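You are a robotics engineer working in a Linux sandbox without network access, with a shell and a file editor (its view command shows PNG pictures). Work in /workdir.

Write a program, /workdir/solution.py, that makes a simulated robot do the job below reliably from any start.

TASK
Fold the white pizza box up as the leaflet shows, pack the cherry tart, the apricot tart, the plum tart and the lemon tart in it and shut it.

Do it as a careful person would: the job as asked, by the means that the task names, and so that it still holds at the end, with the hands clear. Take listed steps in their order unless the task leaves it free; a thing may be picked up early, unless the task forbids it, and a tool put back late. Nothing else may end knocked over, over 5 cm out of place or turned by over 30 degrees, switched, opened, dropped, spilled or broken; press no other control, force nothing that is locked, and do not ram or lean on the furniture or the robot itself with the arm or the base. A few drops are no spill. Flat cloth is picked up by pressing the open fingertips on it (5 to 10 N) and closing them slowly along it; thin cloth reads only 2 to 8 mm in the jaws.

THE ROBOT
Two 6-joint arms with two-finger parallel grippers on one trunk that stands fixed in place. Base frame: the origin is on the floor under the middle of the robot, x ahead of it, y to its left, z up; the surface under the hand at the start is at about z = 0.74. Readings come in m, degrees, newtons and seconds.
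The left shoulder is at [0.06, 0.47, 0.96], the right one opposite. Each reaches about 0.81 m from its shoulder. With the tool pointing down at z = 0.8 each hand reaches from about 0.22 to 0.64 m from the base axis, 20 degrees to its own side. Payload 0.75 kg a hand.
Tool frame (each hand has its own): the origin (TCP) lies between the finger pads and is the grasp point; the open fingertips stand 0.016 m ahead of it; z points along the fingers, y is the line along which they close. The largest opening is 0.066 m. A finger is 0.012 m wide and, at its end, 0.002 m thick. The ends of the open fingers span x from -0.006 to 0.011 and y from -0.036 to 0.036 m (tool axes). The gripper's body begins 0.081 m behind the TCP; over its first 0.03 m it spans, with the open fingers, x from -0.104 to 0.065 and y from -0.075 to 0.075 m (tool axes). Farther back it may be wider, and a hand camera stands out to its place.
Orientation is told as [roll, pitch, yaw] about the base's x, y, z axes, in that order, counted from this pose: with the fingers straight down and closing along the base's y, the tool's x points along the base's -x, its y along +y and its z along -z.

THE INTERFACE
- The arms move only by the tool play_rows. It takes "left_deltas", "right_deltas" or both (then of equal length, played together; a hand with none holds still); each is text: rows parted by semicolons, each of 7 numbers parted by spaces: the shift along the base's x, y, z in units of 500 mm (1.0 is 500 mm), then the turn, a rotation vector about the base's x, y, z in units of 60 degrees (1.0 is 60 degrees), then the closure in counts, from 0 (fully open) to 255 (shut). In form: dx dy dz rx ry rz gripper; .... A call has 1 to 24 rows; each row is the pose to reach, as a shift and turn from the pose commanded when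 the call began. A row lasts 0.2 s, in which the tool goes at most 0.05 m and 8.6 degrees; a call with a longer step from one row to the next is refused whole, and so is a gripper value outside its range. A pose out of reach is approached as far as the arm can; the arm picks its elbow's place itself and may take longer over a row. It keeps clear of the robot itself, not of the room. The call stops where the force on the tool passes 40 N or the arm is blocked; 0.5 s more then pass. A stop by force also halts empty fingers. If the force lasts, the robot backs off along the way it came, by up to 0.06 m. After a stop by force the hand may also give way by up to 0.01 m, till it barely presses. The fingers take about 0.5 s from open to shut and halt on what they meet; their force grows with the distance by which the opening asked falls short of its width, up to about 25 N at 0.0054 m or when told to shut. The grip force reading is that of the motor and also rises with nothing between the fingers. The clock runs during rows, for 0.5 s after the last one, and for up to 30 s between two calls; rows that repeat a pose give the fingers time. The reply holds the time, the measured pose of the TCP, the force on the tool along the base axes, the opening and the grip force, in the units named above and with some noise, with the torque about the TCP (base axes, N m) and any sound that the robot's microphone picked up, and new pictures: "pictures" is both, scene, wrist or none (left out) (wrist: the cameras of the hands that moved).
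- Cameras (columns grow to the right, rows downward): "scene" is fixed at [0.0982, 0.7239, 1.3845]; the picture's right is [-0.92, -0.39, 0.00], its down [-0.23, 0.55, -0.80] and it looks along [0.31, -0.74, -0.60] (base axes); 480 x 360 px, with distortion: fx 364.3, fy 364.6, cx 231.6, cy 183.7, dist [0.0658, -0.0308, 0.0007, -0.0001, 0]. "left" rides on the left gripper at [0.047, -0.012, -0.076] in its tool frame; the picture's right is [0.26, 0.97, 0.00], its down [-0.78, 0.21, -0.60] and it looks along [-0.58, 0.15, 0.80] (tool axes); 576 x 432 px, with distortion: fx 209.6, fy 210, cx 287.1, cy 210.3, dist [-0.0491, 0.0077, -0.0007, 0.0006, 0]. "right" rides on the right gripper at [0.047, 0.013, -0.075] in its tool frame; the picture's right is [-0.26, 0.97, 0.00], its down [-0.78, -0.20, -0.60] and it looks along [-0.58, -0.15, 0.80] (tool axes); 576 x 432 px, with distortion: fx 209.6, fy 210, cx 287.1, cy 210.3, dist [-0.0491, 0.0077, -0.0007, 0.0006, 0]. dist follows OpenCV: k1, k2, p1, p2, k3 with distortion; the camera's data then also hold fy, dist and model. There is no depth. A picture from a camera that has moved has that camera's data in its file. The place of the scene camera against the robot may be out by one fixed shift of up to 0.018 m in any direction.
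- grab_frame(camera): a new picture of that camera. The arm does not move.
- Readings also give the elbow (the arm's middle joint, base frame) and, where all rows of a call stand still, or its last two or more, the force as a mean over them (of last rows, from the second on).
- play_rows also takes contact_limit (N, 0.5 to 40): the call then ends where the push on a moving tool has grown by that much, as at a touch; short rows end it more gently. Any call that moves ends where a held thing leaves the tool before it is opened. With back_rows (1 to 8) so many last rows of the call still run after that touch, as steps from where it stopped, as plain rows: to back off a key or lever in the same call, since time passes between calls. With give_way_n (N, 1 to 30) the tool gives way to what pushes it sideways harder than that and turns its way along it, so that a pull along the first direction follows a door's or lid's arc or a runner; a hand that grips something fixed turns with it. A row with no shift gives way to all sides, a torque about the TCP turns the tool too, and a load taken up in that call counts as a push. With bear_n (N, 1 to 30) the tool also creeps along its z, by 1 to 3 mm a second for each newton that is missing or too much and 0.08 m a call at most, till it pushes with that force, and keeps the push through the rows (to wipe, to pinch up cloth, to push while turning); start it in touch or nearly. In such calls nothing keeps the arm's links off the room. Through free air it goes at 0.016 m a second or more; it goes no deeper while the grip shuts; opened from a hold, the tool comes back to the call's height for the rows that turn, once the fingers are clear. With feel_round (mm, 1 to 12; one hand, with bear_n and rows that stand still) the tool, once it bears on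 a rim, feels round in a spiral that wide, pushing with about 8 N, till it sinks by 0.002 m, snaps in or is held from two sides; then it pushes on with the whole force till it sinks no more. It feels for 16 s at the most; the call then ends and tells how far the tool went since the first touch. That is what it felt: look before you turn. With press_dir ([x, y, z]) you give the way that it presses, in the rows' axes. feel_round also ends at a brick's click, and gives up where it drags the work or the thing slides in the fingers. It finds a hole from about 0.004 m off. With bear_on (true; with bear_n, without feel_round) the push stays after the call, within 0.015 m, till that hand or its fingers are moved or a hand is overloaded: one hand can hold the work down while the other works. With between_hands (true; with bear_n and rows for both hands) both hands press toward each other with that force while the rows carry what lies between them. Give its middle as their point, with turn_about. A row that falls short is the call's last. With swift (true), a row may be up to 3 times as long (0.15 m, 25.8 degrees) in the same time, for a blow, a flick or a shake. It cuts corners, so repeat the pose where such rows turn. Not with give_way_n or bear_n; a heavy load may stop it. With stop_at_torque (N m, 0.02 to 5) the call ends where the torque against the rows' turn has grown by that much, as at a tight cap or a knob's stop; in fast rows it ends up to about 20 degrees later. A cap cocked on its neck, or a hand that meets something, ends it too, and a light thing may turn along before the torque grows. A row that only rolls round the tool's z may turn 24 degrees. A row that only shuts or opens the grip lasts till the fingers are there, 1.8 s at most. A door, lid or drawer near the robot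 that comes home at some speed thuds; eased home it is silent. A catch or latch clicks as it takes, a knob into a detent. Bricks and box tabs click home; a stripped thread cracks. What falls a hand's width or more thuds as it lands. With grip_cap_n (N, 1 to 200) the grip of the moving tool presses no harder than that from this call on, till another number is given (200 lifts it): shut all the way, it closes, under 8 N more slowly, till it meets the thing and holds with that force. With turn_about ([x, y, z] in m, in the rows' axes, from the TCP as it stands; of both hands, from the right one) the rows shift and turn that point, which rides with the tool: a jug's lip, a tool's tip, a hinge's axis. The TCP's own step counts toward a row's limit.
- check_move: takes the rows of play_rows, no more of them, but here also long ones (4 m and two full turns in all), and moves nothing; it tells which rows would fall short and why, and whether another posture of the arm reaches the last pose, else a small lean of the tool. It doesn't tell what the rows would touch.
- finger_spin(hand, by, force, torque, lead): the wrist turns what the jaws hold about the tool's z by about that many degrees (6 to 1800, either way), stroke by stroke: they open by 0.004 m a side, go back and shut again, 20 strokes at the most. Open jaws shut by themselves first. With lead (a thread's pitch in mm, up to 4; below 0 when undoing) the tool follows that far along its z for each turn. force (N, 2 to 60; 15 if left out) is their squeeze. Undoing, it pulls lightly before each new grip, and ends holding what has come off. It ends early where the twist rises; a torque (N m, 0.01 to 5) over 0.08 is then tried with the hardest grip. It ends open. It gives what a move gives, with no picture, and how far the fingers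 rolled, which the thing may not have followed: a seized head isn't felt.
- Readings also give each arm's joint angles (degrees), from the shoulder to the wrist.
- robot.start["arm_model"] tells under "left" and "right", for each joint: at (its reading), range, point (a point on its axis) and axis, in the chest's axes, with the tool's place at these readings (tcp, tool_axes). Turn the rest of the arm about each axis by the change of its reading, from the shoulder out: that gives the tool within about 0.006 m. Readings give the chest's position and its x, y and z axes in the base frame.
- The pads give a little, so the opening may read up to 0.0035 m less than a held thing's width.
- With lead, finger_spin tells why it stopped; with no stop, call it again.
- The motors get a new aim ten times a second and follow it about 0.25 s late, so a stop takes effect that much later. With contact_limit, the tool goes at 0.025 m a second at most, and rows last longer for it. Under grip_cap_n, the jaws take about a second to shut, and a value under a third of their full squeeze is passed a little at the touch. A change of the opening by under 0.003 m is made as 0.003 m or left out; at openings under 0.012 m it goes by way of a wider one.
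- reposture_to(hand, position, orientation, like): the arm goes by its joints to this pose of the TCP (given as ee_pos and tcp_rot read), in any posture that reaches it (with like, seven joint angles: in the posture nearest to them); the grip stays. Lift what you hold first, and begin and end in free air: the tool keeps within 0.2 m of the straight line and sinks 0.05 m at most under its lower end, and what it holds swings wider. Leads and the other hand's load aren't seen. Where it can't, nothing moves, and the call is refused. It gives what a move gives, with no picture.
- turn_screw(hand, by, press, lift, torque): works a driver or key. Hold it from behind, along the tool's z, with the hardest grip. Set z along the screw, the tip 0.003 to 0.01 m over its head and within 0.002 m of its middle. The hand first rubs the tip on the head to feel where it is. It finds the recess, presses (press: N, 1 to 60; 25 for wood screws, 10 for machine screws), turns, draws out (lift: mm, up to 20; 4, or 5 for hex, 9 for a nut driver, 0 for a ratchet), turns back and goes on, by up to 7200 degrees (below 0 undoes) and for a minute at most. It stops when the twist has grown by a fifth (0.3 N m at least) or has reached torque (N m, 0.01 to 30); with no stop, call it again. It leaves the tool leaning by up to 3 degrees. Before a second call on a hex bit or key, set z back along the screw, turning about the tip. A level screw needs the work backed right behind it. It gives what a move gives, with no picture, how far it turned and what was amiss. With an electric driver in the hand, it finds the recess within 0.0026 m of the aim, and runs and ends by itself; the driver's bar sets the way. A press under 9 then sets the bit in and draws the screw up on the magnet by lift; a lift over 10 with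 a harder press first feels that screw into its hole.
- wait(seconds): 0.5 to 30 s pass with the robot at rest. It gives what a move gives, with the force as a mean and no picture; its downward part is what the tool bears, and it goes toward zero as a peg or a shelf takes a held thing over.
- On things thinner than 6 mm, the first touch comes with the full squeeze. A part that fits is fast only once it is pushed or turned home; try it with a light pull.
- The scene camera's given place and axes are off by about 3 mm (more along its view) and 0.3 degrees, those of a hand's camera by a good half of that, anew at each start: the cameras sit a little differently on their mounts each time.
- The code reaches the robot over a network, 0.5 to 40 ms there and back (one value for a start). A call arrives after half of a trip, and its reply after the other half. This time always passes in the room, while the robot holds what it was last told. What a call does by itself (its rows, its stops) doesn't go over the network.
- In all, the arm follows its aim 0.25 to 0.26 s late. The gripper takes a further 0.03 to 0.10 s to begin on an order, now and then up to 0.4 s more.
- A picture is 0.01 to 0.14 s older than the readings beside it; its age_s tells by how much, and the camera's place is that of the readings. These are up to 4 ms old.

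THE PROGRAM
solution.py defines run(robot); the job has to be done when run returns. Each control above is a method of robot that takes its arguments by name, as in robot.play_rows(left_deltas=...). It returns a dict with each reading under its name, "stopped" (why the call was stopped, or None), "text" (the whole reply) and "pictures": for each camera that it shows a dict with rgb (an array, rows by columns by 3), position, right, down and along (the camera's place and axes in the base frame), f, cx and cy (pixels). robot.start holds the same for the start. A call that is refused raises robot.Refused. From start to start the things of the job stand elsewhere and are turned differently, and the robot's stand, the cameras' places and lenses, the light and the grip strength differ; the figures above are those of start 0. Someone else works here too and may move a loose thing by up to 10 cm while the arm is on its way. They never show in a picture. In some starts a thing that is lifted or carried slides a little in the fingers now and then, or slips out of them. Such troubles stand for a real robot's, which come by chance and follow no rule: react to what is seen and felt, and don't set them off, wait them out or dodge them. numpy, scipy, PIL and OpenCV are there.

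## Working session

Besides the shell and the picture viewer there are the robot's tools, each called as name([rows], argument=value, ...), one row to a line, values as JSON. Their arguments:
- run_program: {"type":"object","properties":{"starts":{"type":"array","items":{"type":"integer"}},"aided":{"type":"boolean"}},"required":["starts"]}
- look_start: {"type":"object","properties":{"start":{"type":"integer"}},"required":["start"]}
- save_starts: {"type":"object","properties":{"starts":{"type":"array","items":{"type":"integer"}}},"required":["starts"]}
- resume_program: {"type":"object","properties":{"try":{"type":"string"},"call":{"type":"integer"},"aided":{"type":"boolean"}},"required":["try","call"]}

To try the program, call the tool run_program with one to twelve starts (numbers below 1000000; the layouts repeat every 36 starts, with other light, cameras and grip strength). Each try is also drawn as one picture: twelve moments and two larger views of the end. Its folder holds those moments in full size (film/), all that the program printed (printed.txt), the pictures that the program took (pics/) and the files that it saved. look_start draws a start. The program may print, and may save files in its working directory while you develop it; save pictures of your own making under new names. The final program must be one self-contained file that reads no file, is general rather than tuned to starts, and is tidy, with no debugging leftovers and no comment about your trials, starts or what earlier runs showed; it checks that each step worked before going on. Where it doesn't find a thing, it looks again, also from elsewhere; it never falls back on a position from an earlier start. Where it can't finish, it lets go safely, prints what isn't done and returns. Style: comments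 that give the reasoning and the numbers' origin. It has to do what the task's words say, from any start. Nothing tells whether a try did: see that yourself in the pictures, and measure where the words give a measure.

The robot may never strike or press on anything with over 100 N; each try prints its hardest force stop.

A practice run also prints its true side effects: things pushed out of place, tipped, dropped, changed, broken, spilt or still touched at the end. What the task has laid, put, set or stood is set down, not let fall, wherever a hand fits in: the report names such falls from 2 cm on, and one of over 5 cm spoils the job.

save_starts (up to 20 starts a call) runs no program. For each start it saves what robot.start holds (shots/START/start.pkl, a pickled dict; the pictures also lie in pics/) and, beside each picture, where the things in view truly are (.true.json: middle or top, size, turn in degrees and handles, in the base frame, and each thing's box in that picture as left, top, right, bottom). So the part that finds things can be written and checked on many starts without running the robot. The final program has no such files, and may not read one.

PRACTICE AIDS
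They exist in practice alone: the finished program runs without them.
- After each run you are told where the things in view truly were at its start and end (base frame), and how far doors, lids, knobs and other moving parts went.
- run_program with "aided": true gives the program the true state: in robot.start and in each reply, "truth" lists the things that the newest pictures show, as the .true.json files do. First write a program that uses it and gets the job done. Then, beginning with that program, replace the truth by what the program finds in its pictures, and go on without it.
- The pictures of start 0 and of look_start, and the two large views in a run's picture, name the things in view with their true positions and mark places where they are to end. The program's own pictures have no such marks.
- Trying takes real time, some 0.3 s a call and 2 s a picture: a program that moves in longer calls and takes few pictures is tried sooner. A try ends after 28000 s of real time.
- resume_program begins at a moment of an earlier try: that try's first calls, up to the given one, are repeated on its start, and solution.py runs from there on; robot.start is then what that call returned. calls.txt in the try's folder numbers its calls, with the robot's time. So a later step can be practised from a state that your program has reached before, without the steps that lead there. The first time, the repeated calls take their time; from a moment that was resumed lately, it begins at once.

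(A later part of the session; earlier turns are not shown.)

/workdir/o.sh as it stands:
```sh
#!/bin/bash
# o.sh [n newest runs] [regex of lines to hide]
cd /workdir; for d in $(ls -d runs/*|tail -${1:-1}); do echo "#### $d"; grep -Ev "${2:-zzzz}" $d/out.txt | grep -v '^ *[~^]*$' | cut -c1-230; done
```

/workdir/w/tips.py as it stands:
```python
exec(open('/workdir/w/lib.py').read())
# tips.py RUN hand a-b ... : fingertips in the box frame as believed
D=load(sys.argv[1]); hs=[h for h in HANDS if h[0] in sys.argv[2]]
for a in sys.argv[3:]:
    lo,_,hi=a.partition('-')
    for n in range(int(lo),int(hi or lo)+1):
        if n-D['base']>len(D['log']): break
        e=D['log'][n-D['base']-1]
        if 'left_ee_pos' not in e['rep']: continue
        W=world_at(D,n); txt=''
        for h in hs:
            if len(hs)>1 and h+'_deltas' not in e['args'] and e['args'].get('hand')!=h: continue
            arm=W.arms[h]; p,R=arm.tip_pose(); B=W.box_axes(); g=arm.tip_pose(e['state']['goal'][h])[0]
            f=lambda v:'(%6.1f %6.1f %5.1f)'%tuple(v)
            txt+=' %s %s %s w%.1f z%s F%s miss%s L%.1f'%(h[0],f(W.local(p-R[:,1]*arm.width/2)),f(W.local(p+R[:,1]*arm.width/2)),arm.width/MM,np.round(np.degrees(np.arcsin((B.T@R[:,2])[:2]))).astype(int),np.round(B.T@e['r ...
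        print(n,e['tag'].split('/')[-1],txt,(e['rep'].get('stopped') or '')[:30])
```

```bash
cd /workdir; cat src/p2_box.py src/p3_see.py
```

```text
# ---------------------------------------------------------------------------------------------
# The box. Its frame lies in the middle of the floor, half way through the card, with y toward
# the lid. All figures are millimetres measured on the flat blank; "+" and "-" name the two
# halves along x.

CARD = 2.8 * MM
SIDES = (-1, 1)


def strip(half, y0, y1):
    return [(-half, y0), (half, y0), (half, y1), (-half, y1)]


def make_panels():
    """name -> (parent, point on the hinge, hinge axis, convex outline)."""
    panels = {
        "floor": (None, (0, 0), (1, 0), strip(91.5, -96.6, 96.6)),
        "front": ("floor", (0, -96.6), (-1, 0), strip(91.5, -144.6, -96.6)),
        "top": ("front", (0, -144.6), (-1, 0), strip(88.5, -151.4, -144.6)),
        "inner": ("top", (0, -151.4), (-1, 0), [(-87, -199), (87, -199), (88.4, -151.4), (-88.4, -151.4)]),
        "back": ("floor", (0, 96.6), (1, 0), strip(91.5, 96.6, 144.6)),
        "lid": ("back", (0, 144.6), (1, 0), strip(86.9, 144.6, 327.4)),
        "flap": ("lid", (0, 327.4), (1, 0), [(-82, 327.4), (82, 327.4), (72, 367), (-72, 367)]),
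    }
    for s in SIDES:
        def mirrored(points):
            return [(s * x, y) for x, y in points][::s]
        side = named("side", s)
        panels[side] = ("floor", (s * 91.5, 0), (0, -s), mirrored(
            [(91.5, -93.2), (139.5, -93.2), (139.5, 93.2), (91.5, 93.2)]))
        panels[named("front ear", s)] = (side, (0, -93.2), (-1, 0), mirrored(
            [(94, -154), (129.5, -154), (137.8, -132), (137.8, -93.2), (94, -93.2)]))
        panels[named("back ear", s)] = (side, (0, 93.2), (1, 0), mirrored(
            [(94, 93.2), (138, 93.2), (138, 127), (128.6, 147.2), (94, 147.2)]))
        panels[named("wing", s)] = ("lid", (s * 86.9, 0), (0, -s), mirrored(
            [(86.9, 149), (99, 153), (112, 166.5), (127, 193.5), (127, 304.3), (86.9, 321)]))
    return {name: (parent, np.r_[point, 0] * MM, np.r_[axis, 0.0], np.array(outline) * MM)
            for name, (parent, point, axis, outline) in panels.items()}


def named(part, s):
    return part + ("+" if s > 0 else "-")


PANELS = make_panels()
NAMES = list(PANELS)


def lineage(name):
    return [] if name == "floor" else lineage(PANELS[name][0]) + [name]


def panel_frames(R, origin, angles):
    """name -> (R, t) that carries a point of the flat blank to its place; angles by NAMES."""
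    frames = {"floor": (R, origin)}
    for name, angle in zip(NAMES[1:], angles[1:]):
        parent, point, axis, _ = PANELS[name]
        Rp, tp = frames[parent]
        Rc = Rp @ turn(axis * angle)
        frames[name] = Rc, tp + Rp @ point - Rc @ point
    return frames


def outline_edges(outline):
    """Start, direction, outward normal and length of each edge of an anticlockwise outline."""
    step = np.roll(outline, -1, 0) - outline
    length = np.linalg.norm(step, axis=1)
    along = step / length[:, None]
    return outline, along, along[:, ::-1] * [1, -1], length


EDGES = {name: outline_edges(PANELS[name][3]) for name in NAMES}


def on_hinge(name, point):
    _, origin, axis, _ = PANELS[name]
    return name != "floor" and abs(np.cross(axis, np.r_[point, 0] - origin)[2]) < 0.1 * MM


def make_marks():
    """Points along the lines that show in a picture: (panel, point, outward normal, kind)."""
    marks = []
    for k, name in enumerate(NAMES[1:], 1):
        children = [c for c in NAMES if PANELS[c][0] == name]
        for start, along, out, length in zip(*EDGES[name]):
            middle = start + along * length / 2
            if length < 15 * MM or any(on_hinge(c, middle) for c in children):
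                continue
            kind = HINGE if on_hinge(name, middle) else FLUTED if abs(out[0]) > 0.7 else CUT
            for t in np.linspace(4 * MM, length - 4 * MM, max(2, int(length / (5.5 * MM)))):
                point = start + along * t
                if name == "inner" and out[1] < -0.9:       # two tabs stand out by 3 mm
                    if min(abs(abs(point[0]) - x * MM) for x in (33.5, 67.5)) < 3 * MM:
                        continue
                    point = point + out * 3 * MM * (33.5 * MM < abs(point[0]) < 67.5 * MM)
                marks.append((k, *point, 0, *out, 0, kind))
    for x in np.arange(38, 66, 4.5):                        # the two slots in the floor
        marks += [(0, s * x * MM, -89.8 * MM, 0, 0, 1, 0, SLOT) for s in SIDES]
    marks = np.array(marks)
    return marks[:, 0].astype(int), marks[:, 1:4], marks[:, 4:7], marks[:, 7].astype(int)


# Cuts that run along y lay the flutes bare, a brown band; the other cuts are white.
CUT, FLUTED, HINGE, SLOT = range(4)
MARK_PANEL, MARK_POINT, MARK_OUT, MARK_KIND = make_marks()
MOVED_BY = np.array([[hinge in lineage(name) for hinge in NAMES] for name in NAMES])


def first_hit(frames, eye, points):
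    """Panel that the ray from eye through each point meets first (-1: none), and how far off."""
    rays = points - eye
    rays = rays / np.linalg.norm(rays, axis=1)[:, None]
    which, reach = np.full(len(rays), -1), np.full(len(rays), np.inf)
    for k, name in enumerate(NAMES):
        R, t = frames[name]
        origin, local = R.T @ (eye - t), rays @ R
        far = -origin[2] / np.where(np.abs(local[:, 2]) < 1e-6, 1e-6, local[:, 2])
        start, _, out, _ = EDGES[name]
        outside = ((origin[:2] + far[:, None] * local[:, :2]) @ out.T - (start * out).sum(1)).max(1)
        hit = (far > 0) & (far < reach) & (outside < 0)
        which[hit], reach[hit] = k, far[hit]
    return which, reach


# ---------------------------------------------------------------------------------------------
# Seeing. One Kalman filter holds the errors of both arms and of the scene camera, the place of
# the box and the angle of each fold. Every picture corrects it by the card's edges.

def block(xs, ys, zs):
    return np.array([(x, y, z) for x in xs for y in ys for z in zs]) * MM


def finger_corners(width, s):
    """Corners of a finger in the tool frame: a wedge that thickens toward its root."""
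    w = width / 2 / MM
    levels = [((-0.5, 9.5), (0, 2.5), 16), ((-12, 25), (2, 21), -36), ((-17, 32), (3, 25), -49), ((-19, 27), (4, 26), -68)]
    return np.vstack([block(xs, [s * (w + y) for y in ys], [z]) for xs, ys, z in levels])


def arm_solids(arm):
    """Corner points of convex solids that cover an arm: fingers first."""
    p, R, _, points = arm.true_pose(arm.q)
    hand = [finger_corners(arm.width, s) for s in SIDES] + [
        block((-35, 35), (-70, 70), (-70, -125)), block((-110, 65), (-25, 25), (-75, -135)),
        block((-35, 35), (-35, 35), (-125, -225))]
    cube = block((-45, 45), (-45, 45), (-45, 45))
    links = [np.vstack([points[a] + cube, points[b] + cube]) for a, b in ((0, 1), (1, 2), (2, 4))]
    return [solid @ R.T + p for solid in hand] + links


CELL = 3 * MM       # PLAN is a grid over all of the table that the arms can reach
PLAN = np.stack(np.meshgrid(np.arange(0.08, 0.82, CELL), np.arange(-0.74, 0.74, CELL), indexing="ij"), 2)


class View:
    """One picture with its lens; the camera's pose comes from the filter."""

    def __init__(self, picture, arm=None):
        self.arm = arm
        self.rgb = cv2.GaussianBlur(picture["rgb"].astype(np.float32), (0, 0), 0.7)
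        self.shade = np.log(self.rgb.mean(2) + 12)
        self.warmth = (self.rgb[..., 0] - self.rgb[..., 2]) / (self.rgb.sum(2) + 30)
        self.focal = np.array([picture["f"], picture.get("fy", picture["f"])])
        self.centre = np.array([picture["cx"], picture["cy"]])
        self.dist = np.array(picture.get("dist", np.zeros(5)), float)
        axes = Rotation.from_matrix(np.column_stack([picture[k] for k in ("right", "down", "along")])).as_matrix()
        self.told = np.array(picture["position"], float), axes
        self.eye, self.axes = self.told
        if arm:
            self.q, (p, R) = arm.q.copy(), arm.reading
            self.mount = R.T @ (self.eye - p), R.T @ axes

    def project(self, points):
        """Pixels of points, and whether each lies before the camera and in the picture."""
        local = (points - self.eye) @ self.axes
        xy = local[:, :2] / np.maximum(local[:, 2:], 0.004)
        r2 = (xy ** 2).sum(1, keepdims=True)
        k1, k2, p1, p2, k3 = self.dist
        r = np.minimum(r2, 3.5 if self.arm else 1.0)    # the lens model holds only so far out
        cross = 2 * xy[:, :1] * xy[:, 1:]
        tangential = (r2 == r) * (cross * [p1, p2] + (r + 2 * xy ** 2) * [p2, p1])
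        pixels = (xy * (1 + r * (k1 + r * (k2 + r * k3))) + tangential) * self.focal + self.centre
        inside = (pixels > 3).all(1) & (pixels < np.array(self.shade.shape[::-1]) - 4).all(1)
        return pixels, inside & (local[:, 2] > 0.02)

    def plan(self, level, *layers):
        """Layers of the picture as they lie on a level plane (PLAN), and where that is in sight."""
        pixels, seen = self.project(np.column_stack([PLAN.reshape(-1, 2), np.full(PLAN.size // 2, level)]))
        pixels = pixels.astype(np.float32).reshape(PLAN.shape)
        hidden, *layers = (cv2.remap(layer, pixels, None, cv2.INTER_LINEAR) for layer in (self.hidden, *layers))
        steep = np.linalg.norm(PLAN - self.eye[:2], axis=2) < 2.5 * (self.eye[2] - level)
        return seen.reshape(steep.shape) & steep & (hidden == 0), *layers

    def hide(self, solids):
        """Mark the pixels behind these solids as unusable."""
        mask = np.zeros(self.shade.shape, np.uint8)
        for corners in solids:
            depth = (corners - self.eye) @ self.axes[:, 2] - 0.005
            a, b = np.nonzero((depth[:, None] > 0) & (depth[None] <= 0))
            cuts = corners[a] + (corners[b] - corners[a]) * (depth[a] / (depth[a] - depth[b]))[:, None]
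            front = np.vstack([corners[depth > 0], cuts])
            if len(front) > 2:
                # straight edges bend in the lens, so points between the corners count too
                between = np.vstack([(front[:, None] * t + front[None] * (1 - t)).reshape(-1, 3) for t in (0.25, 0.5)])
                pixels = np.clip(self.project(between)[0], -20000, 20000)
                cv2.fillConvexPoly(mask, cv2.convexHull(pixels.astype(np.int32)), 1)
        if self.arm:
            mask[int(0.8 * len(mask)):] = 1             # the finger rail
        self.hidden = cv2.dilate(mask, np.ones((11, 11) if self.arm else (5, 5), np.uint8))

    def across(self, points, along):
        """Pixels, image normals, and pixels per metre across lines through these points."""
        pixels, seen = self.project(points)
        slopes = np.stack([(self.project(points + 1e-4 * e)[0] - pixels) / 1e-4 for e in np.eye(3)], 2)
        tangent = np.einsum("nij,nj->ni", slopes, along)
        normal = tangent[:, ::-1] * [1, -1] / (np.linalg.norm(tangent, axis=1)[:, None] + 1e-9)
        return pixels, seen, normal, np.einsum("ni,nij->nj", normal, slopes), np.linalg.norm(tangent, axis=1)

    def profiles(self, pixels, normal, half):
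        """Brightness (log) and warmth across lines in half-pixel steps, and where they may be used."""
        steps = np.arange(-half, half + 0.1, 0.5)
        rows, cols = (pixels[:, i:i + 1] + normal[:, i:i + 1] * steps for i in (1, 0))
        shade, warmth = (sum(map_coordinates(layer, [rows + d * normal[:, :1], cols - d * normal[:, 1:]], order=1,
                                             mode="nearest") for d in (-2, 0, 2)) / 3
                         for layer in (self.shade, self.warmth))
        return steps, shade, warmth, map_coordinates(self.hidden, [rows, cols], order=0, cval=1) == 0


def peak(steps, score, strength):
    """Place of each row's highest score, refined on the parabola through its strength."""
    k = np.clip(score.argmax(1), 1, len(steps) - 2)
    a, b, c = (strength[np.arange(len(k)), k + d] for d in (-1, 0, 1))
    bend = np.minimum(a - 2 * b + c, -1e-9)
    found = (score[np.arange(len(k)), k] > 0) & (b >= a) & (b >= c)
    return steps[k] + np.clip(0.25 * (a - c) / bend, -0.25, 0.25), found


ARM_STATE = {"left": slice(0, 30), "right": slice(30, 60)}
SCENE, PLACE, TILT, FOLDS = slice(60, 66), slice(66, 69), slice(69, 72), slice(72, 72 + len(NAMES))
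SIZE = FOLDS.stop
YAW = TILT.start + 2
VAGUE = 12              # a fold in more doubt than this (degrees) is looked for, not just corrected
# A finger's outline as its camera sees it, from and to (tool frame, y outward from the pad):
# its end, its far ridge and its near ridge. Measured in pictures.
FINGER_LINES = np.array([[(8, -0.3, 16), (1, -0.3, 16)], [(-1.7, 0, 13), (-7.7, 1.5, -4)],
                         [(8.7, 6, 13), (13.3, 9.8, -4)]]) * MM


class World:
    def __init__(self, start):
        self.x = np.zeros(SIZE)
        self.x[PLACE.start + 2] = TABLE + CARD / 2
        self.P = np.diag(np.r_[ARM_SPREAD, ARM_SPREAD, [10 * MM] * 3, [0.3 * DEG] * 3, 0.02, 0.02, 0.3 * MM,
                               0.05 * DEG, 0.05 * DEG, 3 * DEG, [0.2 * DEG] * len(NAMES)] ** 2)
        self.arms = {hand: Arm(hand, start, self.x[ARM_STATE[hand]]) for hand in HANDS}

    # ---- the box as now believed

    @property
    def sense(self):
        """1 with the lid to the robot's left. With -1 the box's frame is mirrored, so that
        its x still points away from the robot and the hands merely swap their parts."""
        return 1 if np.cos(self.x[YAW]) > 0 else -1

    def box_axes(self):
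        return turn(UP * self.x[YAW]) * [self.sense, 1, 1]

    def at(self, x, y, z=0.0):
        """Base-frame point for millimetres in the box's frame, z counted from the table."""
        return np.r_[self.x[PLACE][:2], TABLE] + self.towards(x, y, z) * MM

    def towards(self, x, y, z=0.0):
        return self.box_axes() @ np.array([x, y, z], float)

    def local(self, point):
        return self.box_axes().T @ (point - self.at(0, 0)) / MM

    def angle(self, name):
        return self.x[FOLDS][NAMES.index(name)] / DEG

    def doubt(self, name):
        k = FOLDS.start + NAMES.index(name)
        return np.sqrt(self.P[k, k]) / DEG

    def frames(self, **angles):
        folds = self.x[FOLDS].copy()
        for name, angle in angles.items():
            folds[NAMES.index(name)] = angle * DEG
        return panel_frames(turn(np.r_[self.x[TILT][:2], 0]) @ self.box_axes(), self.x[PLACE], folds)

    def corners(self):
        """The corners of each panel as it now stands."""
        return [np.c_[PANELS[name][3], np.zeros(len(PANELS[name][3]))] @ R.T + t for name, (R, t) in self.frames().items()]

    def top(self):
        """Height of the box's highest corner over the table (mm)."""
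        return (np.vstack(self.corners())[:, 2].max() - TABLE) / MM

    def reset(self, k, value, spread):
        self.x[k] = value
        self.P[k, :] = self.P[:, k] = 0
        self.P[k, k] = spread ** 2

    def expect(self, name, angle, spread):
        self.reset(FOLDS.start + NAMES.index(name), angle * DEG, spread * DEG)

    def forget_play(self, arm):
        for k in np.arange(SIZE)[ARM_STATE[arm.name]][PLAY]:
< truncated lines 311-342 >
...  J[:, ZERO] = J[:, PLAY] = np.vstack([np.cross(axes, view.eye - points).T, axes.T])
        J[:, FLEX] = J[:, ZERO] * levers(p, R, axes, points)
        J[:3, FOOT_SHIFT], J[:3, EYE_SHIFT], J[3:, EYE_TURN] = np.eye(3), R, R
        J[:, FOOT_TURN] = np.vstack([-skew(view.eye - points[0]), np.eye(3)])
        return by_state

    # ---- measuring

    def marks_in(self, view, frames, chosen):
        """Those of the chosen marks that this view should show, and what each should look like."""
        panel, kind = MARK_PANEL[chosen], MARK_KIND[chosen]
        Rs, ts = (np.array([frames[name][i] for name in NAMES]) for i in (0, 1))
        R = Rs[panel]
        points = np.einsum("nij,nj->ni", R, MARK_POINT[chosen]) + ts[panel]
        out, face = np.einsum("nij,nj->ni", R, MARK_OUT[chosen]), R[:, :, 2]
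        _, seen, normal, slope, stretch = view.across(points, np.cross(face, out))
        scale = np.linalg.norm(slope, axis=1) + 1e-9
        facing = (slope * out).sum(1) / scale
        normal, slope = (v * np.where(facing < 0, -1, 1)[:, None] for v in (normal, slope))
        back = view.eye - points
        thick = (slope * face).sum(1) * CARD            # pixels that the cut covers
        band = (kind == FLUTED) & ((back * out).sum(1) > 0) & (np.abs(thick) > 2.5)
        # a band is seen even edge-on, so its line of sight is tried a little clear of the card
        seen &= (band | (np.abs(facing) > 0.08)) & (
            first_hit(frames, view.eye, points + out * MM * band[:, None])[1] > np.linalg.norm(back, axis=1) - 4 * MM)
        # white card ends at the face that lies farther out in the picture; at a brown cut, at the nearer face
        nearer = points + face * (np.sign((back * face).sum(1)) * CARD / 2)[:, None]
        rim = points + face * (np.sign(thick) * CARD / 2)[:, None]
        beyond = slope / scale[:, None] ** 2
        behind = first_hit(frames, view.eye, rim + 1.5 * beyond)[0]
        level = (behind >= 0) & (np.abs((Rs[behind, :, 2] * face).sum(1)) > 0.97)
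        line = (kind == SLOT) | (kind == HINGE) & level
        clear = (behind < 0) & (first_hit(frames, view.eye, rim + 5 * beyond)[0] < 0) & ~line & ~band
        step = (behind >= 0) & ~level & ~line & ~band
        near_face = line | step & (kind == HINGE) | (kind == FLUTED)
        points = np.where(band[:, None], points, np.where(near_face[:, None], nearer, rim))
        marks = dict(panel=panel, points=points, pixels=view.project(points)[0], normal=normal, slope=slope,
                     clear=clear, band=band, slot=kind == SLOT, line=line, sure=clear | band | (kind == SLOT),
                     weight=np.minimum(1.0, stretch * 5.5 * MM / 7))    # crowded marks repeat one another
        return {key: value[seen & (clear | band | line | step)] for key, value in marks.items()}

    def strengths(self, view, marks, half):
        """How much each place across the marks looks as it should; 1 is the least that counts."""
        steps, shade, warmth, usable = view.profiles(marks["pixels"], marks["normal"], half + 4)
        fall = -2 * gaussian_filter1d(shade, 1.5, axis=1, order=1)
        dip, ridge = (gaussian_filter1d(v - v.mean(1, keepdims=True), 5, axis=1, order=2, truncate=5) * 25
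                      for v in (shade, -warmth))
        clear, band, slot, line = (marks[key][:, None] for key in ("clear", "band", "slot", "line"))
        # card is over twice as bright as the table; folds and creases differ by a few per cent
        strength = np.select([clear, band, slot, line], [fall / 0.06, ridge / 0.012, dip / 0.05, dip / 0.008],
                             np.abs(fall) / 0.012)
        strength[~marks["sure"][:, None] & (gaussian_filter1d(np.abs(fall), 4, axis=1) > 0.07)] = 0
        return steps[8:-8], strength[:, 8:-8] * usable[:, 8:-8], usable[:, 8:-8]

    def jacobian(self, view, frames, marks):
        """Change of each mark's place across its line with the state."""
        points, slope = marks["points"], marks["slope"]
        H = -np.hstack([slope, np.cross(points - view.eye, slope)]) @ self.aim(view)
        H[:, PLACE], H[:, TILT] = slope, np.cross(points - self.x[PLACE], slope)
        for k, name in enumerate(NAMES[1:], 1):
            (R, t), (_, point, axis, _) = frames[name], PANELS[name]
            lever = np.cross(points - R @ point - t, slope) @ (R @ axis) * self.sense
            H[:, FOLDS.start + k] = MOVED_BY[marks["panel"], k] * lever
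        return H

    def vague(self):
        return np.sqrt(np.diag(self.P)[FOLDS]) > VAGUE * DEG

    def update(self, views):
        """Fit the state to the views. Returns the share of the card's outline found in place."""
        start, inverse = self.x.copy(), np.linalg.inv(self.P)
        chosen = ~MOVED_BY[MARK_PANEL][:, self.vague()].any(1)
        # the search band starts as wide as the doubt and narrows to the sharpness of an edge
        for narrow in (1, 0.8, 0.6, 0.45, 0.3, 0.2, 0.12, 0.06, 0, 0):
            frames, information, pull, tally = self.frames(), inverse.copy(), inverse @ (start - self.x), np.zeros(2)
            for view in views:
                self.aim(view)
                marks = self.marks_in(view, frames, chosen)
                if not len(marks["panel"]):
                    continue
                H = self.jacobian(view, frames, marks)
                wide = 1.2 + narrow * np.minimum(np.sqrt(((H @ self.P) * H).sum(1)), 16)
                steps, strength, usable = self.strengths(view, marks, np.ceil(2.5 * wide.max()))
                near = np.exp(-0.5 * (steps / (1.5 * wide[:, None])) ** 2) * (np.abs(steps) < 2.5 * wide[:, None])
                offset, ok = peak(steps, np.sqrt(np.maximum(strength, 0)) * (strength > 1) * near, strength)
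                ok &= marks["sure"] | (wide < 4)        # faint lines are mistaken from afar
                noise = np.where(marks["sure"], 1.0, 2.5) * np.maximum(1, wide / 2)
                weight = ok * marks["weight"] / noise ** 2 / (1 + (offset / wide) ** 2) ** 2
                information += (H * weight[:, None]).T @ H
                pull += H.T @ (weight * offset)
                counted = marks["sure"] * usable[:, len(steps) // 2] * marks["weight"]
                tally += (counted * ok * (np.abs(offset) < 2)).sum(), counted.sum()
            self.x += np.linalg.solve(information, pull)
        self.P = np.linalg.inv(information)
        for view in views:
            self.aim(view)
        return tally[0] / max(tally[1], 10)

    def agreement(self, views, frames, chosen):
        """Chosen marks that are found near their place, less half of those that are missing."""
        total = 0.0
        for view in views:
            marks = self.marks_in(view, frames, chosen)
            if len(marks["panel"]):
                _, strength, usable = self.strengths(view, marks, 3)
                found = np.clip(strength.max(1) - 0.5, 0, 1)
                total += (marks["weight"] * usable.all(1) * np.where(marks["sure"], 1.5 * found - 0.5, 0.2 * found - 0.1)).sum()
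        return total

    def scan(self, views, name):
        """The angle at which a vague fold best agrees with the views; None if none does."""
        k = NAMES.index(name)
        others = self.vague() & (np.arange(len(NAMES)) != k)
        chosen = MOVED_BY[MARK_PANEL, k] & ~MOVED_BY[MARK_PANEL][:, others].any(1)
        middle, doubt = self.angle(name), self.doubt(name)
        angles = np.arange(max(-3, middle - 2 * doubt), min(110, middle + 2 * doubt), 2.0)
        scores = np.array([self.agreement(views, self.frames(**{name: angle}), chosen) for angle in angles])
        scores = gaussian_filter1d(scores, 0.7)
        return angles[scores.argmax()] if scores.max() > 1.5 else None

    def fit(self, views):
        """Like update, but vague folds are looked for first, with the box fitted without them."""
        names = [name for name, vague in zip(NAMES, self.vague()) if vague]
        if names:
            before = self.x.copy(), self.P.copy()
            self.update(views)
            found = {}
            for name in names:
                angle = self.scan(views, name)
                if angle is not None:
                    found[name] = angle
                    self.expect(name, angle, 4)
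            self.x[:], self.P = before
            for name, angle in found.items():
                self.expect(name, angle, 4)
        return self.update(views)

    # ---- finding the box afresh

    def likeness(self, view, card):
        """For each cell of PLAN: how well the card's outline would fit with the box shifted there."""
        half = 150
        shape = np.zeros((2 * half + 1,) * 2, np.uint8)
        for corners in self.corners():
            rays = corners - view.eye
            shadow = view.eye + rays * ((TABLE - view.eye[2]) / np.minimum(rays[:, 2], -0.02))[:, None]
            cells = (shadow - self.x[PLACE])[:, 1::-1] / CELL + half
            cv2.fillConvexPoly(shape, np.round(np.clip(cells, -5000, 5000)).astype(np.int32), 1)
        around = cv2.dilate(shape, np.ones((17, 17), np.uint8)) - shape
        template = shape / max(shape.sum(), 1) - around / max(around.sum(), 1)
        return cv2.filter2D(card, -1, template.astype(np.float32), borderType=cv2.BORDER_CONSTANT)

    def search(self, views, turns, reach, blur):
        """Place and yaw, within these turns (degrees) and reach (m) of the present ones, at which
        the bright patch in the views best fits the box. The views may disagree by blur (m)."""
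        cards = []
        for view in views:
            seen, shade, warmth = view.plan(TABLE, view.shade, view.warmth)
            seen &= warmth < np.median(view.warmth) + 0.08      # neither crust nor a wooden floor
            levels = np.clip(shade * 40, 0, 255).astype(np.uint8)
            split = cv2.threshold(levels[seen], 0, 255, cv2.THRESH_OTSU)[0] if seen.any() else 0
            cards.append((np.where(levels > split, 1, -1) * seen).astype(np.float32))
        within = np.linalg.norm(PLAN - self.x[PLACE][:2], axis=2) < reach
        slack = np.ones((2 * int(blur / CELL) + 1,) * 2, np.uint8)
        yaw, results = self.x[YAW], []
        for change in turns:
            self.x[YAW] = yaw + change * DEG
            maps = [self.likeness(view, card) for view, card in zip(views, cards)]
            score = np.where(within, sum(cv2.dilate(m, slack) + m / 2 for m in maps), -np.inf)
            results.append((score.max(), *PLAN.reshape(-1, 2)[score.argmax()], self.x[YAW]))
        self.x[YAW] = yaw
        return max(results)[1:]

    def place(self, x, y, yaw, shift, turned):
        self.reset(PLACE.start, x, shift * MM)
        self.reset(PLACE.start + 1, y, shift * MM)
        self.reset(YAW, yaw, turned * DEG)

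    # ---- the fingertips

    def sight_fingertips(self, view):
        """Learn from the outline of the open fingers how the camera sits; False if it doesn't show."""
        arm, prior = view.arm, self.x.copy()
        lines = np.vstack([FINGER_LINES * [1, s, 1] + [0, s * arm.width / 2, 0] for s in SIDES])
        along = np.repeat(lines[:, 1] - lines[:, 0], 5, 0)
        points = np.repeat(lines[:, 0], 5, 0) + along * np.tile(np.linspace(0.1, 0.9, 5), 6)[:, None]
        inside = np.repeat(lines.reshape(2, -1, 3).mean(1), 15, 0)
        for half in (11, 6, 3, 3):
            self.aim(view)
            p, R = arm.true_pose(view.q)[:2]
            pixels, _, normal, slope, _ = view.across(points @ R.T + p, along @ R.T)
            outward = np.sign(((pixels - view.project(inside @ R.T + p)[0]) * normal).sum(1))
            steps, shade = view.profiles(pixels, normal * outward[:, None], half + 4)[:2]
            rise = gaussian_filter1d(np.exp(shade), 1.5, axis=1, order=1)[:, 8:-8]
            offset, ok = peak(steps[8:-8], rise * (rise > 0.03 * np.exp(shade[:, 8:-8])), rise)
            H = np.zeros((len(points), SIZE))
            H[:, ARM_STATE[arm.name]][:, EYE_SHIFT] = -slope @ R
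            H[:, ARM_STATE[arm.name]][:, EYE_TURN] = -np.cross(points @ R.T + p - view.eye, slope) @ R
            noise = np.where(ok, 0.4 + 0.6 * np.abs(offset) / np.sqrt(half), 1e3)
            gain = self.P @ H.T @ np.linalg.inv(H @ self.P @ H.T + np.diag(noise ** 2))
            self.x[:] = prior + gain @ (offset * outward + H @ (self.x - prior))
        if np.sum(ok & (np.abs(offset) < 0.7)) < 24:
            self.x[:] = prior
            return False
        self.P -= gain @ H @ self.P
        return True


# ---- the tarts: dark cups, 56 mm wide and 22 mm high, with a rim of crust round the filling

TART_RADIUS, TART_TOP = 28 * MM, 21 * MM
# In the order of packing: hue of each filling (degrees, the table taken as grey), and the log
# of its red against that of its crust.
FILLINGS = {"cherry": (4, -0.18), "apricot": (27, 0.16), "plum": (-8, -0.6), "lemon": (46, 0.19)}


def ring(inner, outer):
    radius = np.hypot(*np.mgrid[-15:16, -15:16]) * CELL
    weights = np.clip(np.minimum(radius - inner, outer - radius) / CELL + 0.5, 0, 1)
    return (weights / weights.sum()).astype(np.float32)


def find_tarts(view, level=TABLE):
    """name -> (middle, its spread in m) of the tarts standing on this level that the view shows."""
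    seen, warmth, rgb = view.plan(level + TART_TOP, view.warmth, view.rgb)
    if not seen.any():
        return {}
    crust = np.clip((warmth - np.median(warmth[seen]) - 0.05) / 0.1, 0, 1)
    kernels = ring(21 * MM, TART_RADIUS), ring(TART_RADIUS + MM, 36 * MM), ring(6 * MM, 15 * MM)
    shares = [np.maximum(cv2.filter2D(seen.astype(np.float32), -1, k), 1e-3) for k in kernels]

    def mean(layer, k):
        return cv2.filter2D(layer * seen, -1, kernels[k]) / shares[k]

    score = (mean(crust, 0) - mean(crust, 1)) * (np.minimum.reduce(shares) > 0.55)
    peaks = (score > 0.5) & (score == cv2.dilate(score, np.ones((15, 15), np.uint8)))
    red, green, blue = (mean(rgb[..., c], 2) / np.median(rgb[..., c][seen]) for c in range(3))
    hue = np.degrees(np.arctan2(np.sqrt(3) * (green - blue), 2 * red - green - blue))
    redness = np.log((mean(rgb[..., 0], 2) + 8) / (mean(rgb[..., 0], 0) + 8))
    found = []
    for i, j in np.argwhere(peaks[2:-2, 2:-2]) + 2:
        near = slice(i - 2, i + 3), slice(j - 2, j + 3)
        weights = np.maximum(score[near] - 0.7 * score[i, j], 0)
        middle = np.einsum("ij,ijk->k", weights, PLAN[near]) / weights.sum()
        # an error of aim grows with the distance and with the slant of the view
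        slanted = np.sum((np.r_[middle, level] - view.eye) ** 2) / (view.eye[2] - level)
        spread = MM + (0.02 if view.arm else 0.006) * slanted / shares[0][i, j] ** 2
        unlike, name = min((np.hypot((hue[i, j] - h) / 10, (redness[i, j] - r) / 0.15), name)
                           for name, (h, r) in FILLINGS.items())
        if spread < 16 * MM:
            found.append((unlike, name, tuple(middle), spread))
    return {name: (np.array(middle), spread) for _, name, middle, spread in sorted(found, reverse=True)}
```

```bash
cd /workdir; cp -r src src_ctx10; ./o.sh 1 | tail -32; python3 w/tips.py 092 r 233-262
```

```text
While raising the sides: the box is not where it was.
78   <module>/find_box_again slr q0.74 box 408 -59 -2.6 err -4.0 9.1 0.4 side+=13.4~3(?2.0) play 0.34
78   <module>/find_box_again slr q0.66 box 411 -60 -2.6 err -1.1 7.6 0.4 side+=15.9~3(?2.0) play 0.27
84   measure/observe rr q0.44 box 409 -58 -2.7 err -3.5 10.5 0.3 side+=8.7~1(2.0) play 0.19
100   measure/observe rr q0.56 box 406 -58 -3.5 err -3.1 10.3 0.5 side+=27.9~1(25.2) play 0.20
116   measure/observe rr q0.46 box 401 -56 -4.6 err -2.4 9.8 0.4 side+=44.5~1(42.5) play 0.26
128   measure/observe rr q0.55 box 396 -56 -5.7 err -4.0 9.3 0.3 side+=68.8~0(68.2) play 0.20
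138   measure/observe rr q0.51 box 400 -59 -6.4 err -4.3 10.1 -0.4 side+=77.0~0(76.6) play 0.19
== STEP 4 raising the sides call 139 t205 real 116 level 0.0 0.3
144   measure/observe rr q0.60 box 397 -60 -6.2 err -6.8 8.7 -0.2 play 0.30
160   measure/observe rr q0.70 box 403 -57 -6.1 err -6.9 8.7 -0.1 side-=17.0~1(17.9) play 0.29
176   measure/observe rr q0.64 box 406 -54 -6.1 err -6.3 9.0 0.9 side-=36.7~1(37.5) play 0.28
188   measure/observe rr q0.54 box 409 -53 -6.2 err -6.1 9.3 -0.2 side-=67.2~0(67.7) play 0.26
198   measure/observe rr q0.50 box 406 -54 -6.2 err -6.6 9.1 -0.2 side-=76.5~1(76.6) play 0.25
== STEP 5 folding the back ears in call 199 t316 real 169 level 0.0 1.4
207   fold_ears/observe lr q0.50 box 408 -55 -6.5 err -5.4 8.5 -0.5 play 0.24
211   swing_ear/observe l q0.44 box 407 -55 -7.1 err -6.5 7.9 -1.1 be-=76.0~2(74.1) play 0.21
215   swing_ear/observe l q0.80 box 409 -56 -6.4 err -3.9 6.5 -0.4 be+=73.5~1(73.4) play 0.23
== STEP 6 folding the front ears in call 216 t344 real 185 level 0.0 1.4
225   fold_ears/observe lr q0.54 box 410 -56 -6.3 err -4.1 8.3 -0.3 play 0.15
229   swing_ear/observe r q0.53 box 411 -56 -6.6 err -3.2 7.7 -0.6 fe-=78.3~2(75.1) play 0.14
233   swing_ear/observe r q0.44 box 412 -55 -6.4 err -2.1 8.8 -0.4 fe+=76.8~1(76.7) play 0.14
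== STEP 7 folding and locking the front wall call 233 t374 real 205 level 0.0 1.4
239   measure/observe rr q0.55 box 410 -55 -6.4 err -4.0 9.4 -0.4 play 0.13
245 STOPPED ['set_to', 'bite'] stopped in row 5 (right hand): the force on the tool passed its limit at 40 N (the readings are from after the
While folding and locking the front wall: stopped in row 5 (right hand): the force on the tool passed its limit at 40 N (the readings are from after the stop); the commanded pose is now the measured one.
259   <module>/find_box_again slr q0.73 box 410 -54 -6.2 err -4.1 7.8 -0.2 inner=4.8~2(-0.0) play 0.10
259   <module>/find_box_again slr q0.76 box 410 -54 -6.2 err -3.8 7.5 -0.2 inner=7.8~2(-0.0) play 0.13
268   measure/observe rr q0.60 box 411 -54 -6.1 err -4.1 8.8 -0.1 play 0.12
274 STOPPED ['set_to', 'bite'] stopped in row 5 (right hand): the force on the tool passed its limit at 40 N (the readings are from after the
While folding and locking the front wall: stopped in row 5 (right hand): the force on the tool passed its limit at 40 N (the readings are from after the stop); the commanded pose is now the measured one.
GAVE UP
234 rise  r (  79.9 -101.8 113.0) (  79.9 -101.8 113.0) w0.0 z[ 1 25] F[-7 -4 -3] miss[-0.1 -1.8  1.6] L1.4 
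235 fly  r (   0.6  -63.8 110.2) (   0.6  -63.8 110.2) w0.0 z[0 0] F[-12 -15  -1] miss[-78.6  35.7  -0.7] L1.4 
236 measure  r (  -0.1 -101.7  81.4) (  -0.2  -35.7  81.1) w66.0 z[0 0] F[ 0  2 -2] miss[-0.2 -2.3 -0.1] L1.4 
238 measure  r (   1.6 -205.0  62.9) (   2.0 -144.9  63.3) w60.1 z[1 0] F[8 7 0] miss[1.8 2.3 1.3] L1.4 
240 seat  r (   0.5 -204.8  12.1) (   0.6 -144.8  14.5) w60.1 z[0 2] F[-1 -1 -2] miss[ 0.6 -1.6 -1.8] L1.4 
241 seat  r (  -2.1 -205.8   1.7) (  -2.8 -146.3   3.9) w59.5 z[-1  2] F[-6 -6  8] miss[-2.5 -2.9 -0.3] L1.4 
242 seat  r (  -2.1 -197.7   1.8) (  -2.3 -149.8   3.7) w48.0 z[0 2] F[-5 -5  7] miss[-2.2 -0.6 -0.1] L1.1 
243 bite  r (  -2.0 -197.6   1.4) (  -2.2 -149.6   3.4) w48.0 z[0 2] F[-5 -4 24] miss[-2.1 -0.1 -0.5] L1.1 
244 bite  r (  -1.9 -197.3   1.4) (  -2.1 -149.7   3.4) w47.7 z[0 2] F[-4 -2 24] miss[-2.   0.1 -0.5] L1.1 
245 bite  r (  -1.0 -198.0   9.1) (  -1.5 -149.5   4.3) w48.7 z[-1 -6] F[6 6 3] miss[-1.3 -0.8 -2.6] L1.1 stopped in row 5 (right hand):
246 withdraw  r (   4.4 -197.2  16.2) (   3.9 -132.2  11.8) w65.1 z[ 1 -4] F[-4 -5 -1] miss[5.4 9.1 4.3] L1.1 
247 withdraw  r (   5.8 -192.7  60.0) (   5.3 -127.7  55.6) w65.1 z[ 1 -4] F[ 1  0 -3] miss[6.2 9.1 3.3] L1.1 
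248 rise  r (  12.4 -183.9 114.4) (  12.0 -118.9 112.1) w65.1 z[ 2 -2] F[ 2  1 -2] miss[6.6 8.8 2.1] L1.1 
249 withdraw  r (  12.3 -183.9 114.7) (  11.9 -118.9 112.4) w65.1 z[ 2 -2] F[ 2  2 -2] miss[6.5 8.8 2.4] L1.1 
250 withdraw  r (  12.3 -183.9 114.8) (  11.9 -118.9 112.5) w65.1 z[ 2 -2] F[ 3  2 -2] miss[6.5 8.8 2.5] L1.1 
251 rise  r (  11.9 -183.8 115.2) (  11.5 -118.7 112.9) w65.1 z[ 2 -2] F[ 2  0 -3] miss[6.2 9.  2.9] L1.1 
252 fly  r (   1.8 -234.4 203.5) ( -40.4 -184.9 203.5) w65.1 z[11 10] F[10 10  2] miss[-24.6 -49.8  91.2] L1.1 
253 look_down  r (   1.7 -233.9 203.3) ( -40.6 -184.4 203.3) w65.1 z[11 10] F[-1 -3 -1] miss[0.6 0.9 2.2] L1.1 
254 rise  r (   1.6 -234.0 203.2) ( -40.7 -184.5 203.2) w65.1 z[11 10] F[-2 -1  0] miss[-0.1 -0.1 -0.1] L1.1 
255 fly  r (   1.6 -233.7 203.4) ( -40.7 -184.2 203.3) w65.1 z[11 10] F[-2 -2 -2] miss[-0.1  0.2  0.1] L1.1 
256 look_down  r (   1.7 -233.7 203.4) ( -40.6 -184.2 203.3) w65.1 z[12 10] F[-1  0  0] miss[0.  0.2 0.1] L1.1 
260 fly  r (   0.7 -233.4 202.5) ( -41.5 -183.8 202.5) w65.1 z[11 10] F[-1 -1  0] miss[0.1 0.3 0.3] L1.1 
261 hold  r (   0.7 -233.3 202.6) ( -41.5 -183.7 202.6) w65.1 z[11 10] F[0 0 0] miss[0.1 0.4 0.4] L1.1 
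262 hold  r (   0.7 -233.2 202.7) ( -41.6 -183.6 202.7) w65.1 z[11 10] F[ 0 -1  0] miss[0.1 0.5 0.5] L1.1 
```

```bash
cd /workdir; ./o.sh 1 | sed -n 14,24p; python3 w/tips.py 092 r 56-66 85-96 145-156 | cut -c1-150; sed -n '/def loosen/,/def marks_in/p' src/p3_see.py
```

```text
36   centre/observe slr q0.72 box 398 -56 -5.0 err -2.8 7.7 -0.0 play 0.17
41   centre/observe lr q0.74 box 400 -56 -4.9 err -1.4 8.5 0.1 play 0.08
48   centre/observe slr q0.70 box 395 -52 -5.8 err -2.5 8.3 0.2 play 0.16
== STEP 3 raising the sides call 48 t48 real 34 level 0.0 0.0
54   measure/observe rr q0.68 box 394 -52 -5.9 err -3.0 8.4 0.1 play 0.14
68   measure/observe rr q0.19 box 396 -55 -6.0 err -15.7 12.8 -3.0 side+=15.0~16(2.0) play 0.18
While raising the sides: the box is not where it was.
78   <module>/find_box_again slr q0.74 box 408 -59 -2.6 err -4.0 9.1 0.4 side+=13.4~3(?2.0) play 0.34
78   <module>/find_box_again slr q0.66 box 411 -60 -2.6 err -1.1 7.6 0.4 side+=15.9~3(?2.0) play 0.27
84   measure/observe rr q0.44 box 409 -58 -2.7 err -3.5 10.5 0.3 side+=8.7~1(2.0) play 0.19
100   measure/observe rr q0.56 box 406 -58 -3.5 err -3.1 10.3 0.5 side+=27.9~1(25.2) play 0.20
56 seat  r ( 142.8  -79.2  -0.3) (  82.7  -79.2   2.5) w60.1 z[-3  0] F[-14 -14   6] miss[-0.7 -1.2 -0.6] L0.0 
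57 seat  r ( 137.0  -78.8   0.5) (  89.1  -78.7   2.5) w48.0 z[-2  0] F[-14 -14   4] miss[-0.4 -0.7  0. ] L-0.3 
58 bite  r ( 137.2  -78.8  -0.2) (  89.3  -78.6   2.0) w48.0 z[-3  0] F[ 5  1 24] miss[ 0.2 -0.7 -0.6] L-0.3 
59 bite  r ( 137.0  -78.8  -0.2) (  89.0  -78.6   2.1) w48.0 z[-3  0] F[-7 -8 21] miss[-0.  -0.7 -0.5] L-0.3 
60 bite  r ( 135.1  -78.4  13.6) (  88.9  -78.3   2.9) w47.4 z[13  0] F[ 3  0 21] miss[-0.4 -0.3  0.3] L-0.3 
61 bite  r ( 113.1  -78.5   9.3) (  97.3  -78.4   3.1) w17.0 z[21  0] F[-2 -1 18] miss[-5.7 -0.4 -5.2] L-0.3 
62 bite  r ( 152.1  -78.7   7.3) (  94.8  -78.6   7.3) w57.3 z[0 0] F[-14 -13   1] miss[ 0.2 -0.6  1.8] L-0.3 
63 bite  r ( 149.9  -78.2  42.2) (  89.4  -78.0  42.0) w60.5 z[0 0] F[12 12 -1] miss[ 2.1 -0.1 -1.3] L-0.3 
64 measure  r ( 148.8  -78.6  56.4) (  88.3  -78.3  56.3) w60.5 z[0 0] F[15 15 -2] miss[ 1.1 -0.5 -4.2] L-0.3 
65 measure  r (  43.0  -77.8  81.3) ( -23.0  -77.7  80.9) w66.0 z[0 0] F[5 8 0] miss[3.5 0.2 1.3] L-0.3 
85 seat  r ( 143.5  -80.4  10.4) (  83.4  -80.2  13.3) w60.1 z[-3  0] F[-16 -12  -1] miss[ 0.  -2.3 -1.6] L-0.3 
86 seat  r ( 143.6  -79.6   2.9) (  84.4  -79.2   5.5) w59.2 z[-3  0] F[-19 -16   9] miss[ 0.6 -1.4  2.7] L-0.3 
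87 seat  r ( 138.1  -78.8   3.1) (  90.2  -78.6   5.1) w48.0 z[-2  0] F[21 15  7] miss[ 0.7 -0.7 -0.3] L2.7 
88 bite  r ( 137.8  -78.9   2.7) (  90.1  -78.6   4.8) w47.7 z[-3  0] F[-16 -15  23] miss[-0.1 -0.7 -0.7] L2.7 
89 bite  r ( 138.0  -78.7   2.7) (  92.1  -78.4   4.7) w45.9 z[-2  0] F[ 1  0 22] miss[ 1.  -0.6 -0.7] L2.7 
90 bite  r ( 136.4  -77.7  15.8) (  91.6  -77.6   5.7) w45.9 z[13  0] F[13 10 24] miss[-0.4  0.3  0.1] L2.7 
91 bite  r ( 133.7  -76.7  23.2) (  91.6  -76.6   6.4) w45.3 z[22  0] F[ 9  9 23] miss[-0.3  1.3  0.7] L2.7 
92 bite  r ( 130.6  -76.2  27.9) (  91.4  -76.1   7.1) w44.3 z[28  0] F[-1 -2 19] miss[-0.6  1.9  1.4] L2.7 
93 bite  r ( 116.2  -74.5  41.8) (  88.6  -74.2   7.2) w44.3 z[51  1] F[-3 -4 18] miss[-2.7  3.7  1.5] L2.7 
94 bite  r ( 135.7  -77.8  36.9) (  84.7  -77.7   9.3) w58.0 z[28  0] F[ 0 -1  0] miss[-1.   0.2  0.9] L2.7 
95 bite  r ( 146.7  -76.5  42.4) (  85.9  -76.3  42.2) w60.8 z[0 0] F[17 14 -1] miss[-1.2  1.6 -4.1] L2.7 
96 measure  r ( 146.5  -76.9  58.2) (  85.7  -76.8  58.1) w60.8 z[0 0] F[14 12 -1] miss[-1.4  1.2 -5.3] L2.7 
145 seat  r ( -84.5  -71.9  12.6) (-144.3  -72.0  10.2) w59.8 z[2 0] F[ 3  6 -1] miss[-0.9 -1.9 -2.6] L0.3 
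146 seat  r ( -83.9  -73.2   4.0) (-143.4  -72.5   1.5) w59.5 z[2 0] F[ 1  3 17] miss[-0.2 -2.9  0.7] L0.3 
147 seat  r ( -88.2  -70.6   4.3) (-137.5  -70.2   2.0) w49.3 z[3 0] F[-2 -1  8] miss[ 0.6 -0.4  0.2] L1.2 
148 bite  r ( -88.4  -70.6   4.0) (-137.6  -70.2   1.9) w49.3 z[3 0] F[-3 -4 21] miss[-0.8 -0.4  0. ] L1.2 
149 bite  r ( -88.4  -70.5   4.2) (-137.4  -70.2   1.9) w49.0 z[3 0] F[ 0  2 18] miss[-0.7 -0.4  0.1] L1.2 
150 bite  r ( -88.4  -70.4   4.4) (-135.6  -70.1  15.0) w48.4 z[-13   0] F[-5 -9 21] miss[ 0.3 -0.3  0.2] L1.2 
151 bite  r ( -91.0  -70.0   5.0) (-132.1  -69.8  21.5) w44.3 z[-22   0] F[-5 -6 22] miss[-0.7  0.1  0.2] L1.2 
152 bite  r ( -90.7  -70.0   5.3) (-129.8  -69.8  26.1) w44.3 z[-28   0] F[-10 -13  20] miss[0.3 0.1 1.3] L1.2 
153 bite  r ( -89.6  -69.6   5.5) (-117.2  -69.4  40.2) w44.3 z[-52   1] F[-5 -7 19] miss[1.  0.5 1.4] L1.2 
154 bite  r ( -86.2  -69.1   6.8) (-139.5  -69.0  29.0) w57.7 z[-23   0] F[ 5  7 -1] miss[ 0.5  1.  -0.3] L1.2 
155 bite  r ( -87.5  -70.4  43.9) (-148.3  -70.5  43.9) w60.8 z[0 0] F[-2 -2 -2] miss[-0.4 -0.4 -1. ] L1.2 
156 measure  r ( -87.2  -70.2  60.5) (-148.0  -70.0  60.3) w60.8 z[0 0] F[-1 -3 -3] miss[-0.1 -0.1 -1.6] L1.2 
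    def loosen(self, shift):
        """Allow for the box having slid (mm), its raised folds having crept, and the joints' play."""
        spread = np.zeros(SIZE)
        spread[PLACE][:2], spread[YAW] = shift * MM, shift / 3 * DEG
        spread[FOLDS] = (np.abs(self.x[FOLDS]) > 3 * DEG) * DEG
        for state in ARM_STATE.values():
            spread[state][PLAY] = JOINT_PLAY / 3
        self.P += np.diag(spread ** 2)

    # ---- cameras

    def view(self, name, picture):
        view = View(picture, self.arms.get(name))
        self.aim(view)
        solids = {hand: arm_solids(arm) for hand, arm in self.arms.items()}
        view.hide([s for hand in HANDS for s in (solids[hand][:2] + solids[hand][5:7] if hand == name else solids[hand])])
        return view

    def aim(self, view):
        """Set the view's true pose; return how its shift and turn follow the state."""
        by_state = np.zeros((6, SIZE))
        if view.arm is None:
            view.eye, view.axes = view.told[0] + self.x[SCENE][:3], turn(self.x[SCENE][3:]) @ view.told[1]
            by_state[:, SCENE] = np.eye(6)
            return by_state
        arm, e = view.arm, view.arm.errors
        p, R, axes, points = arm.true_pose(view.q)
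        view.eye, view.axes = p + R @ (view.mount[0] + e[EYE_SHIFT]), R @ turn(e[EYE_TURN]) @ view.mount[1]
        J = by_state[:, ARM_STATE[arm.name]]
        J[:, ZERO] = J[:, PLAY] = np.vstack([np.cross(axes, view.eye - points).T, axes.T])
        J[:, FLEX] = J[:, ZERO] * levers(p, R, axes, points)
        J[:3, FOOT_SHIFT], J[:3, EYE_SHIFT], J[3:, EYE_TURN] = np.eye(3), R, R
        J[:, FOOT_TURN] = np.vstack([-skew(view.eye - points[0]), np.eye(3)])
        return by_state

    # ---- measuring

    def marks_in(self, view, frames, chosen):
```

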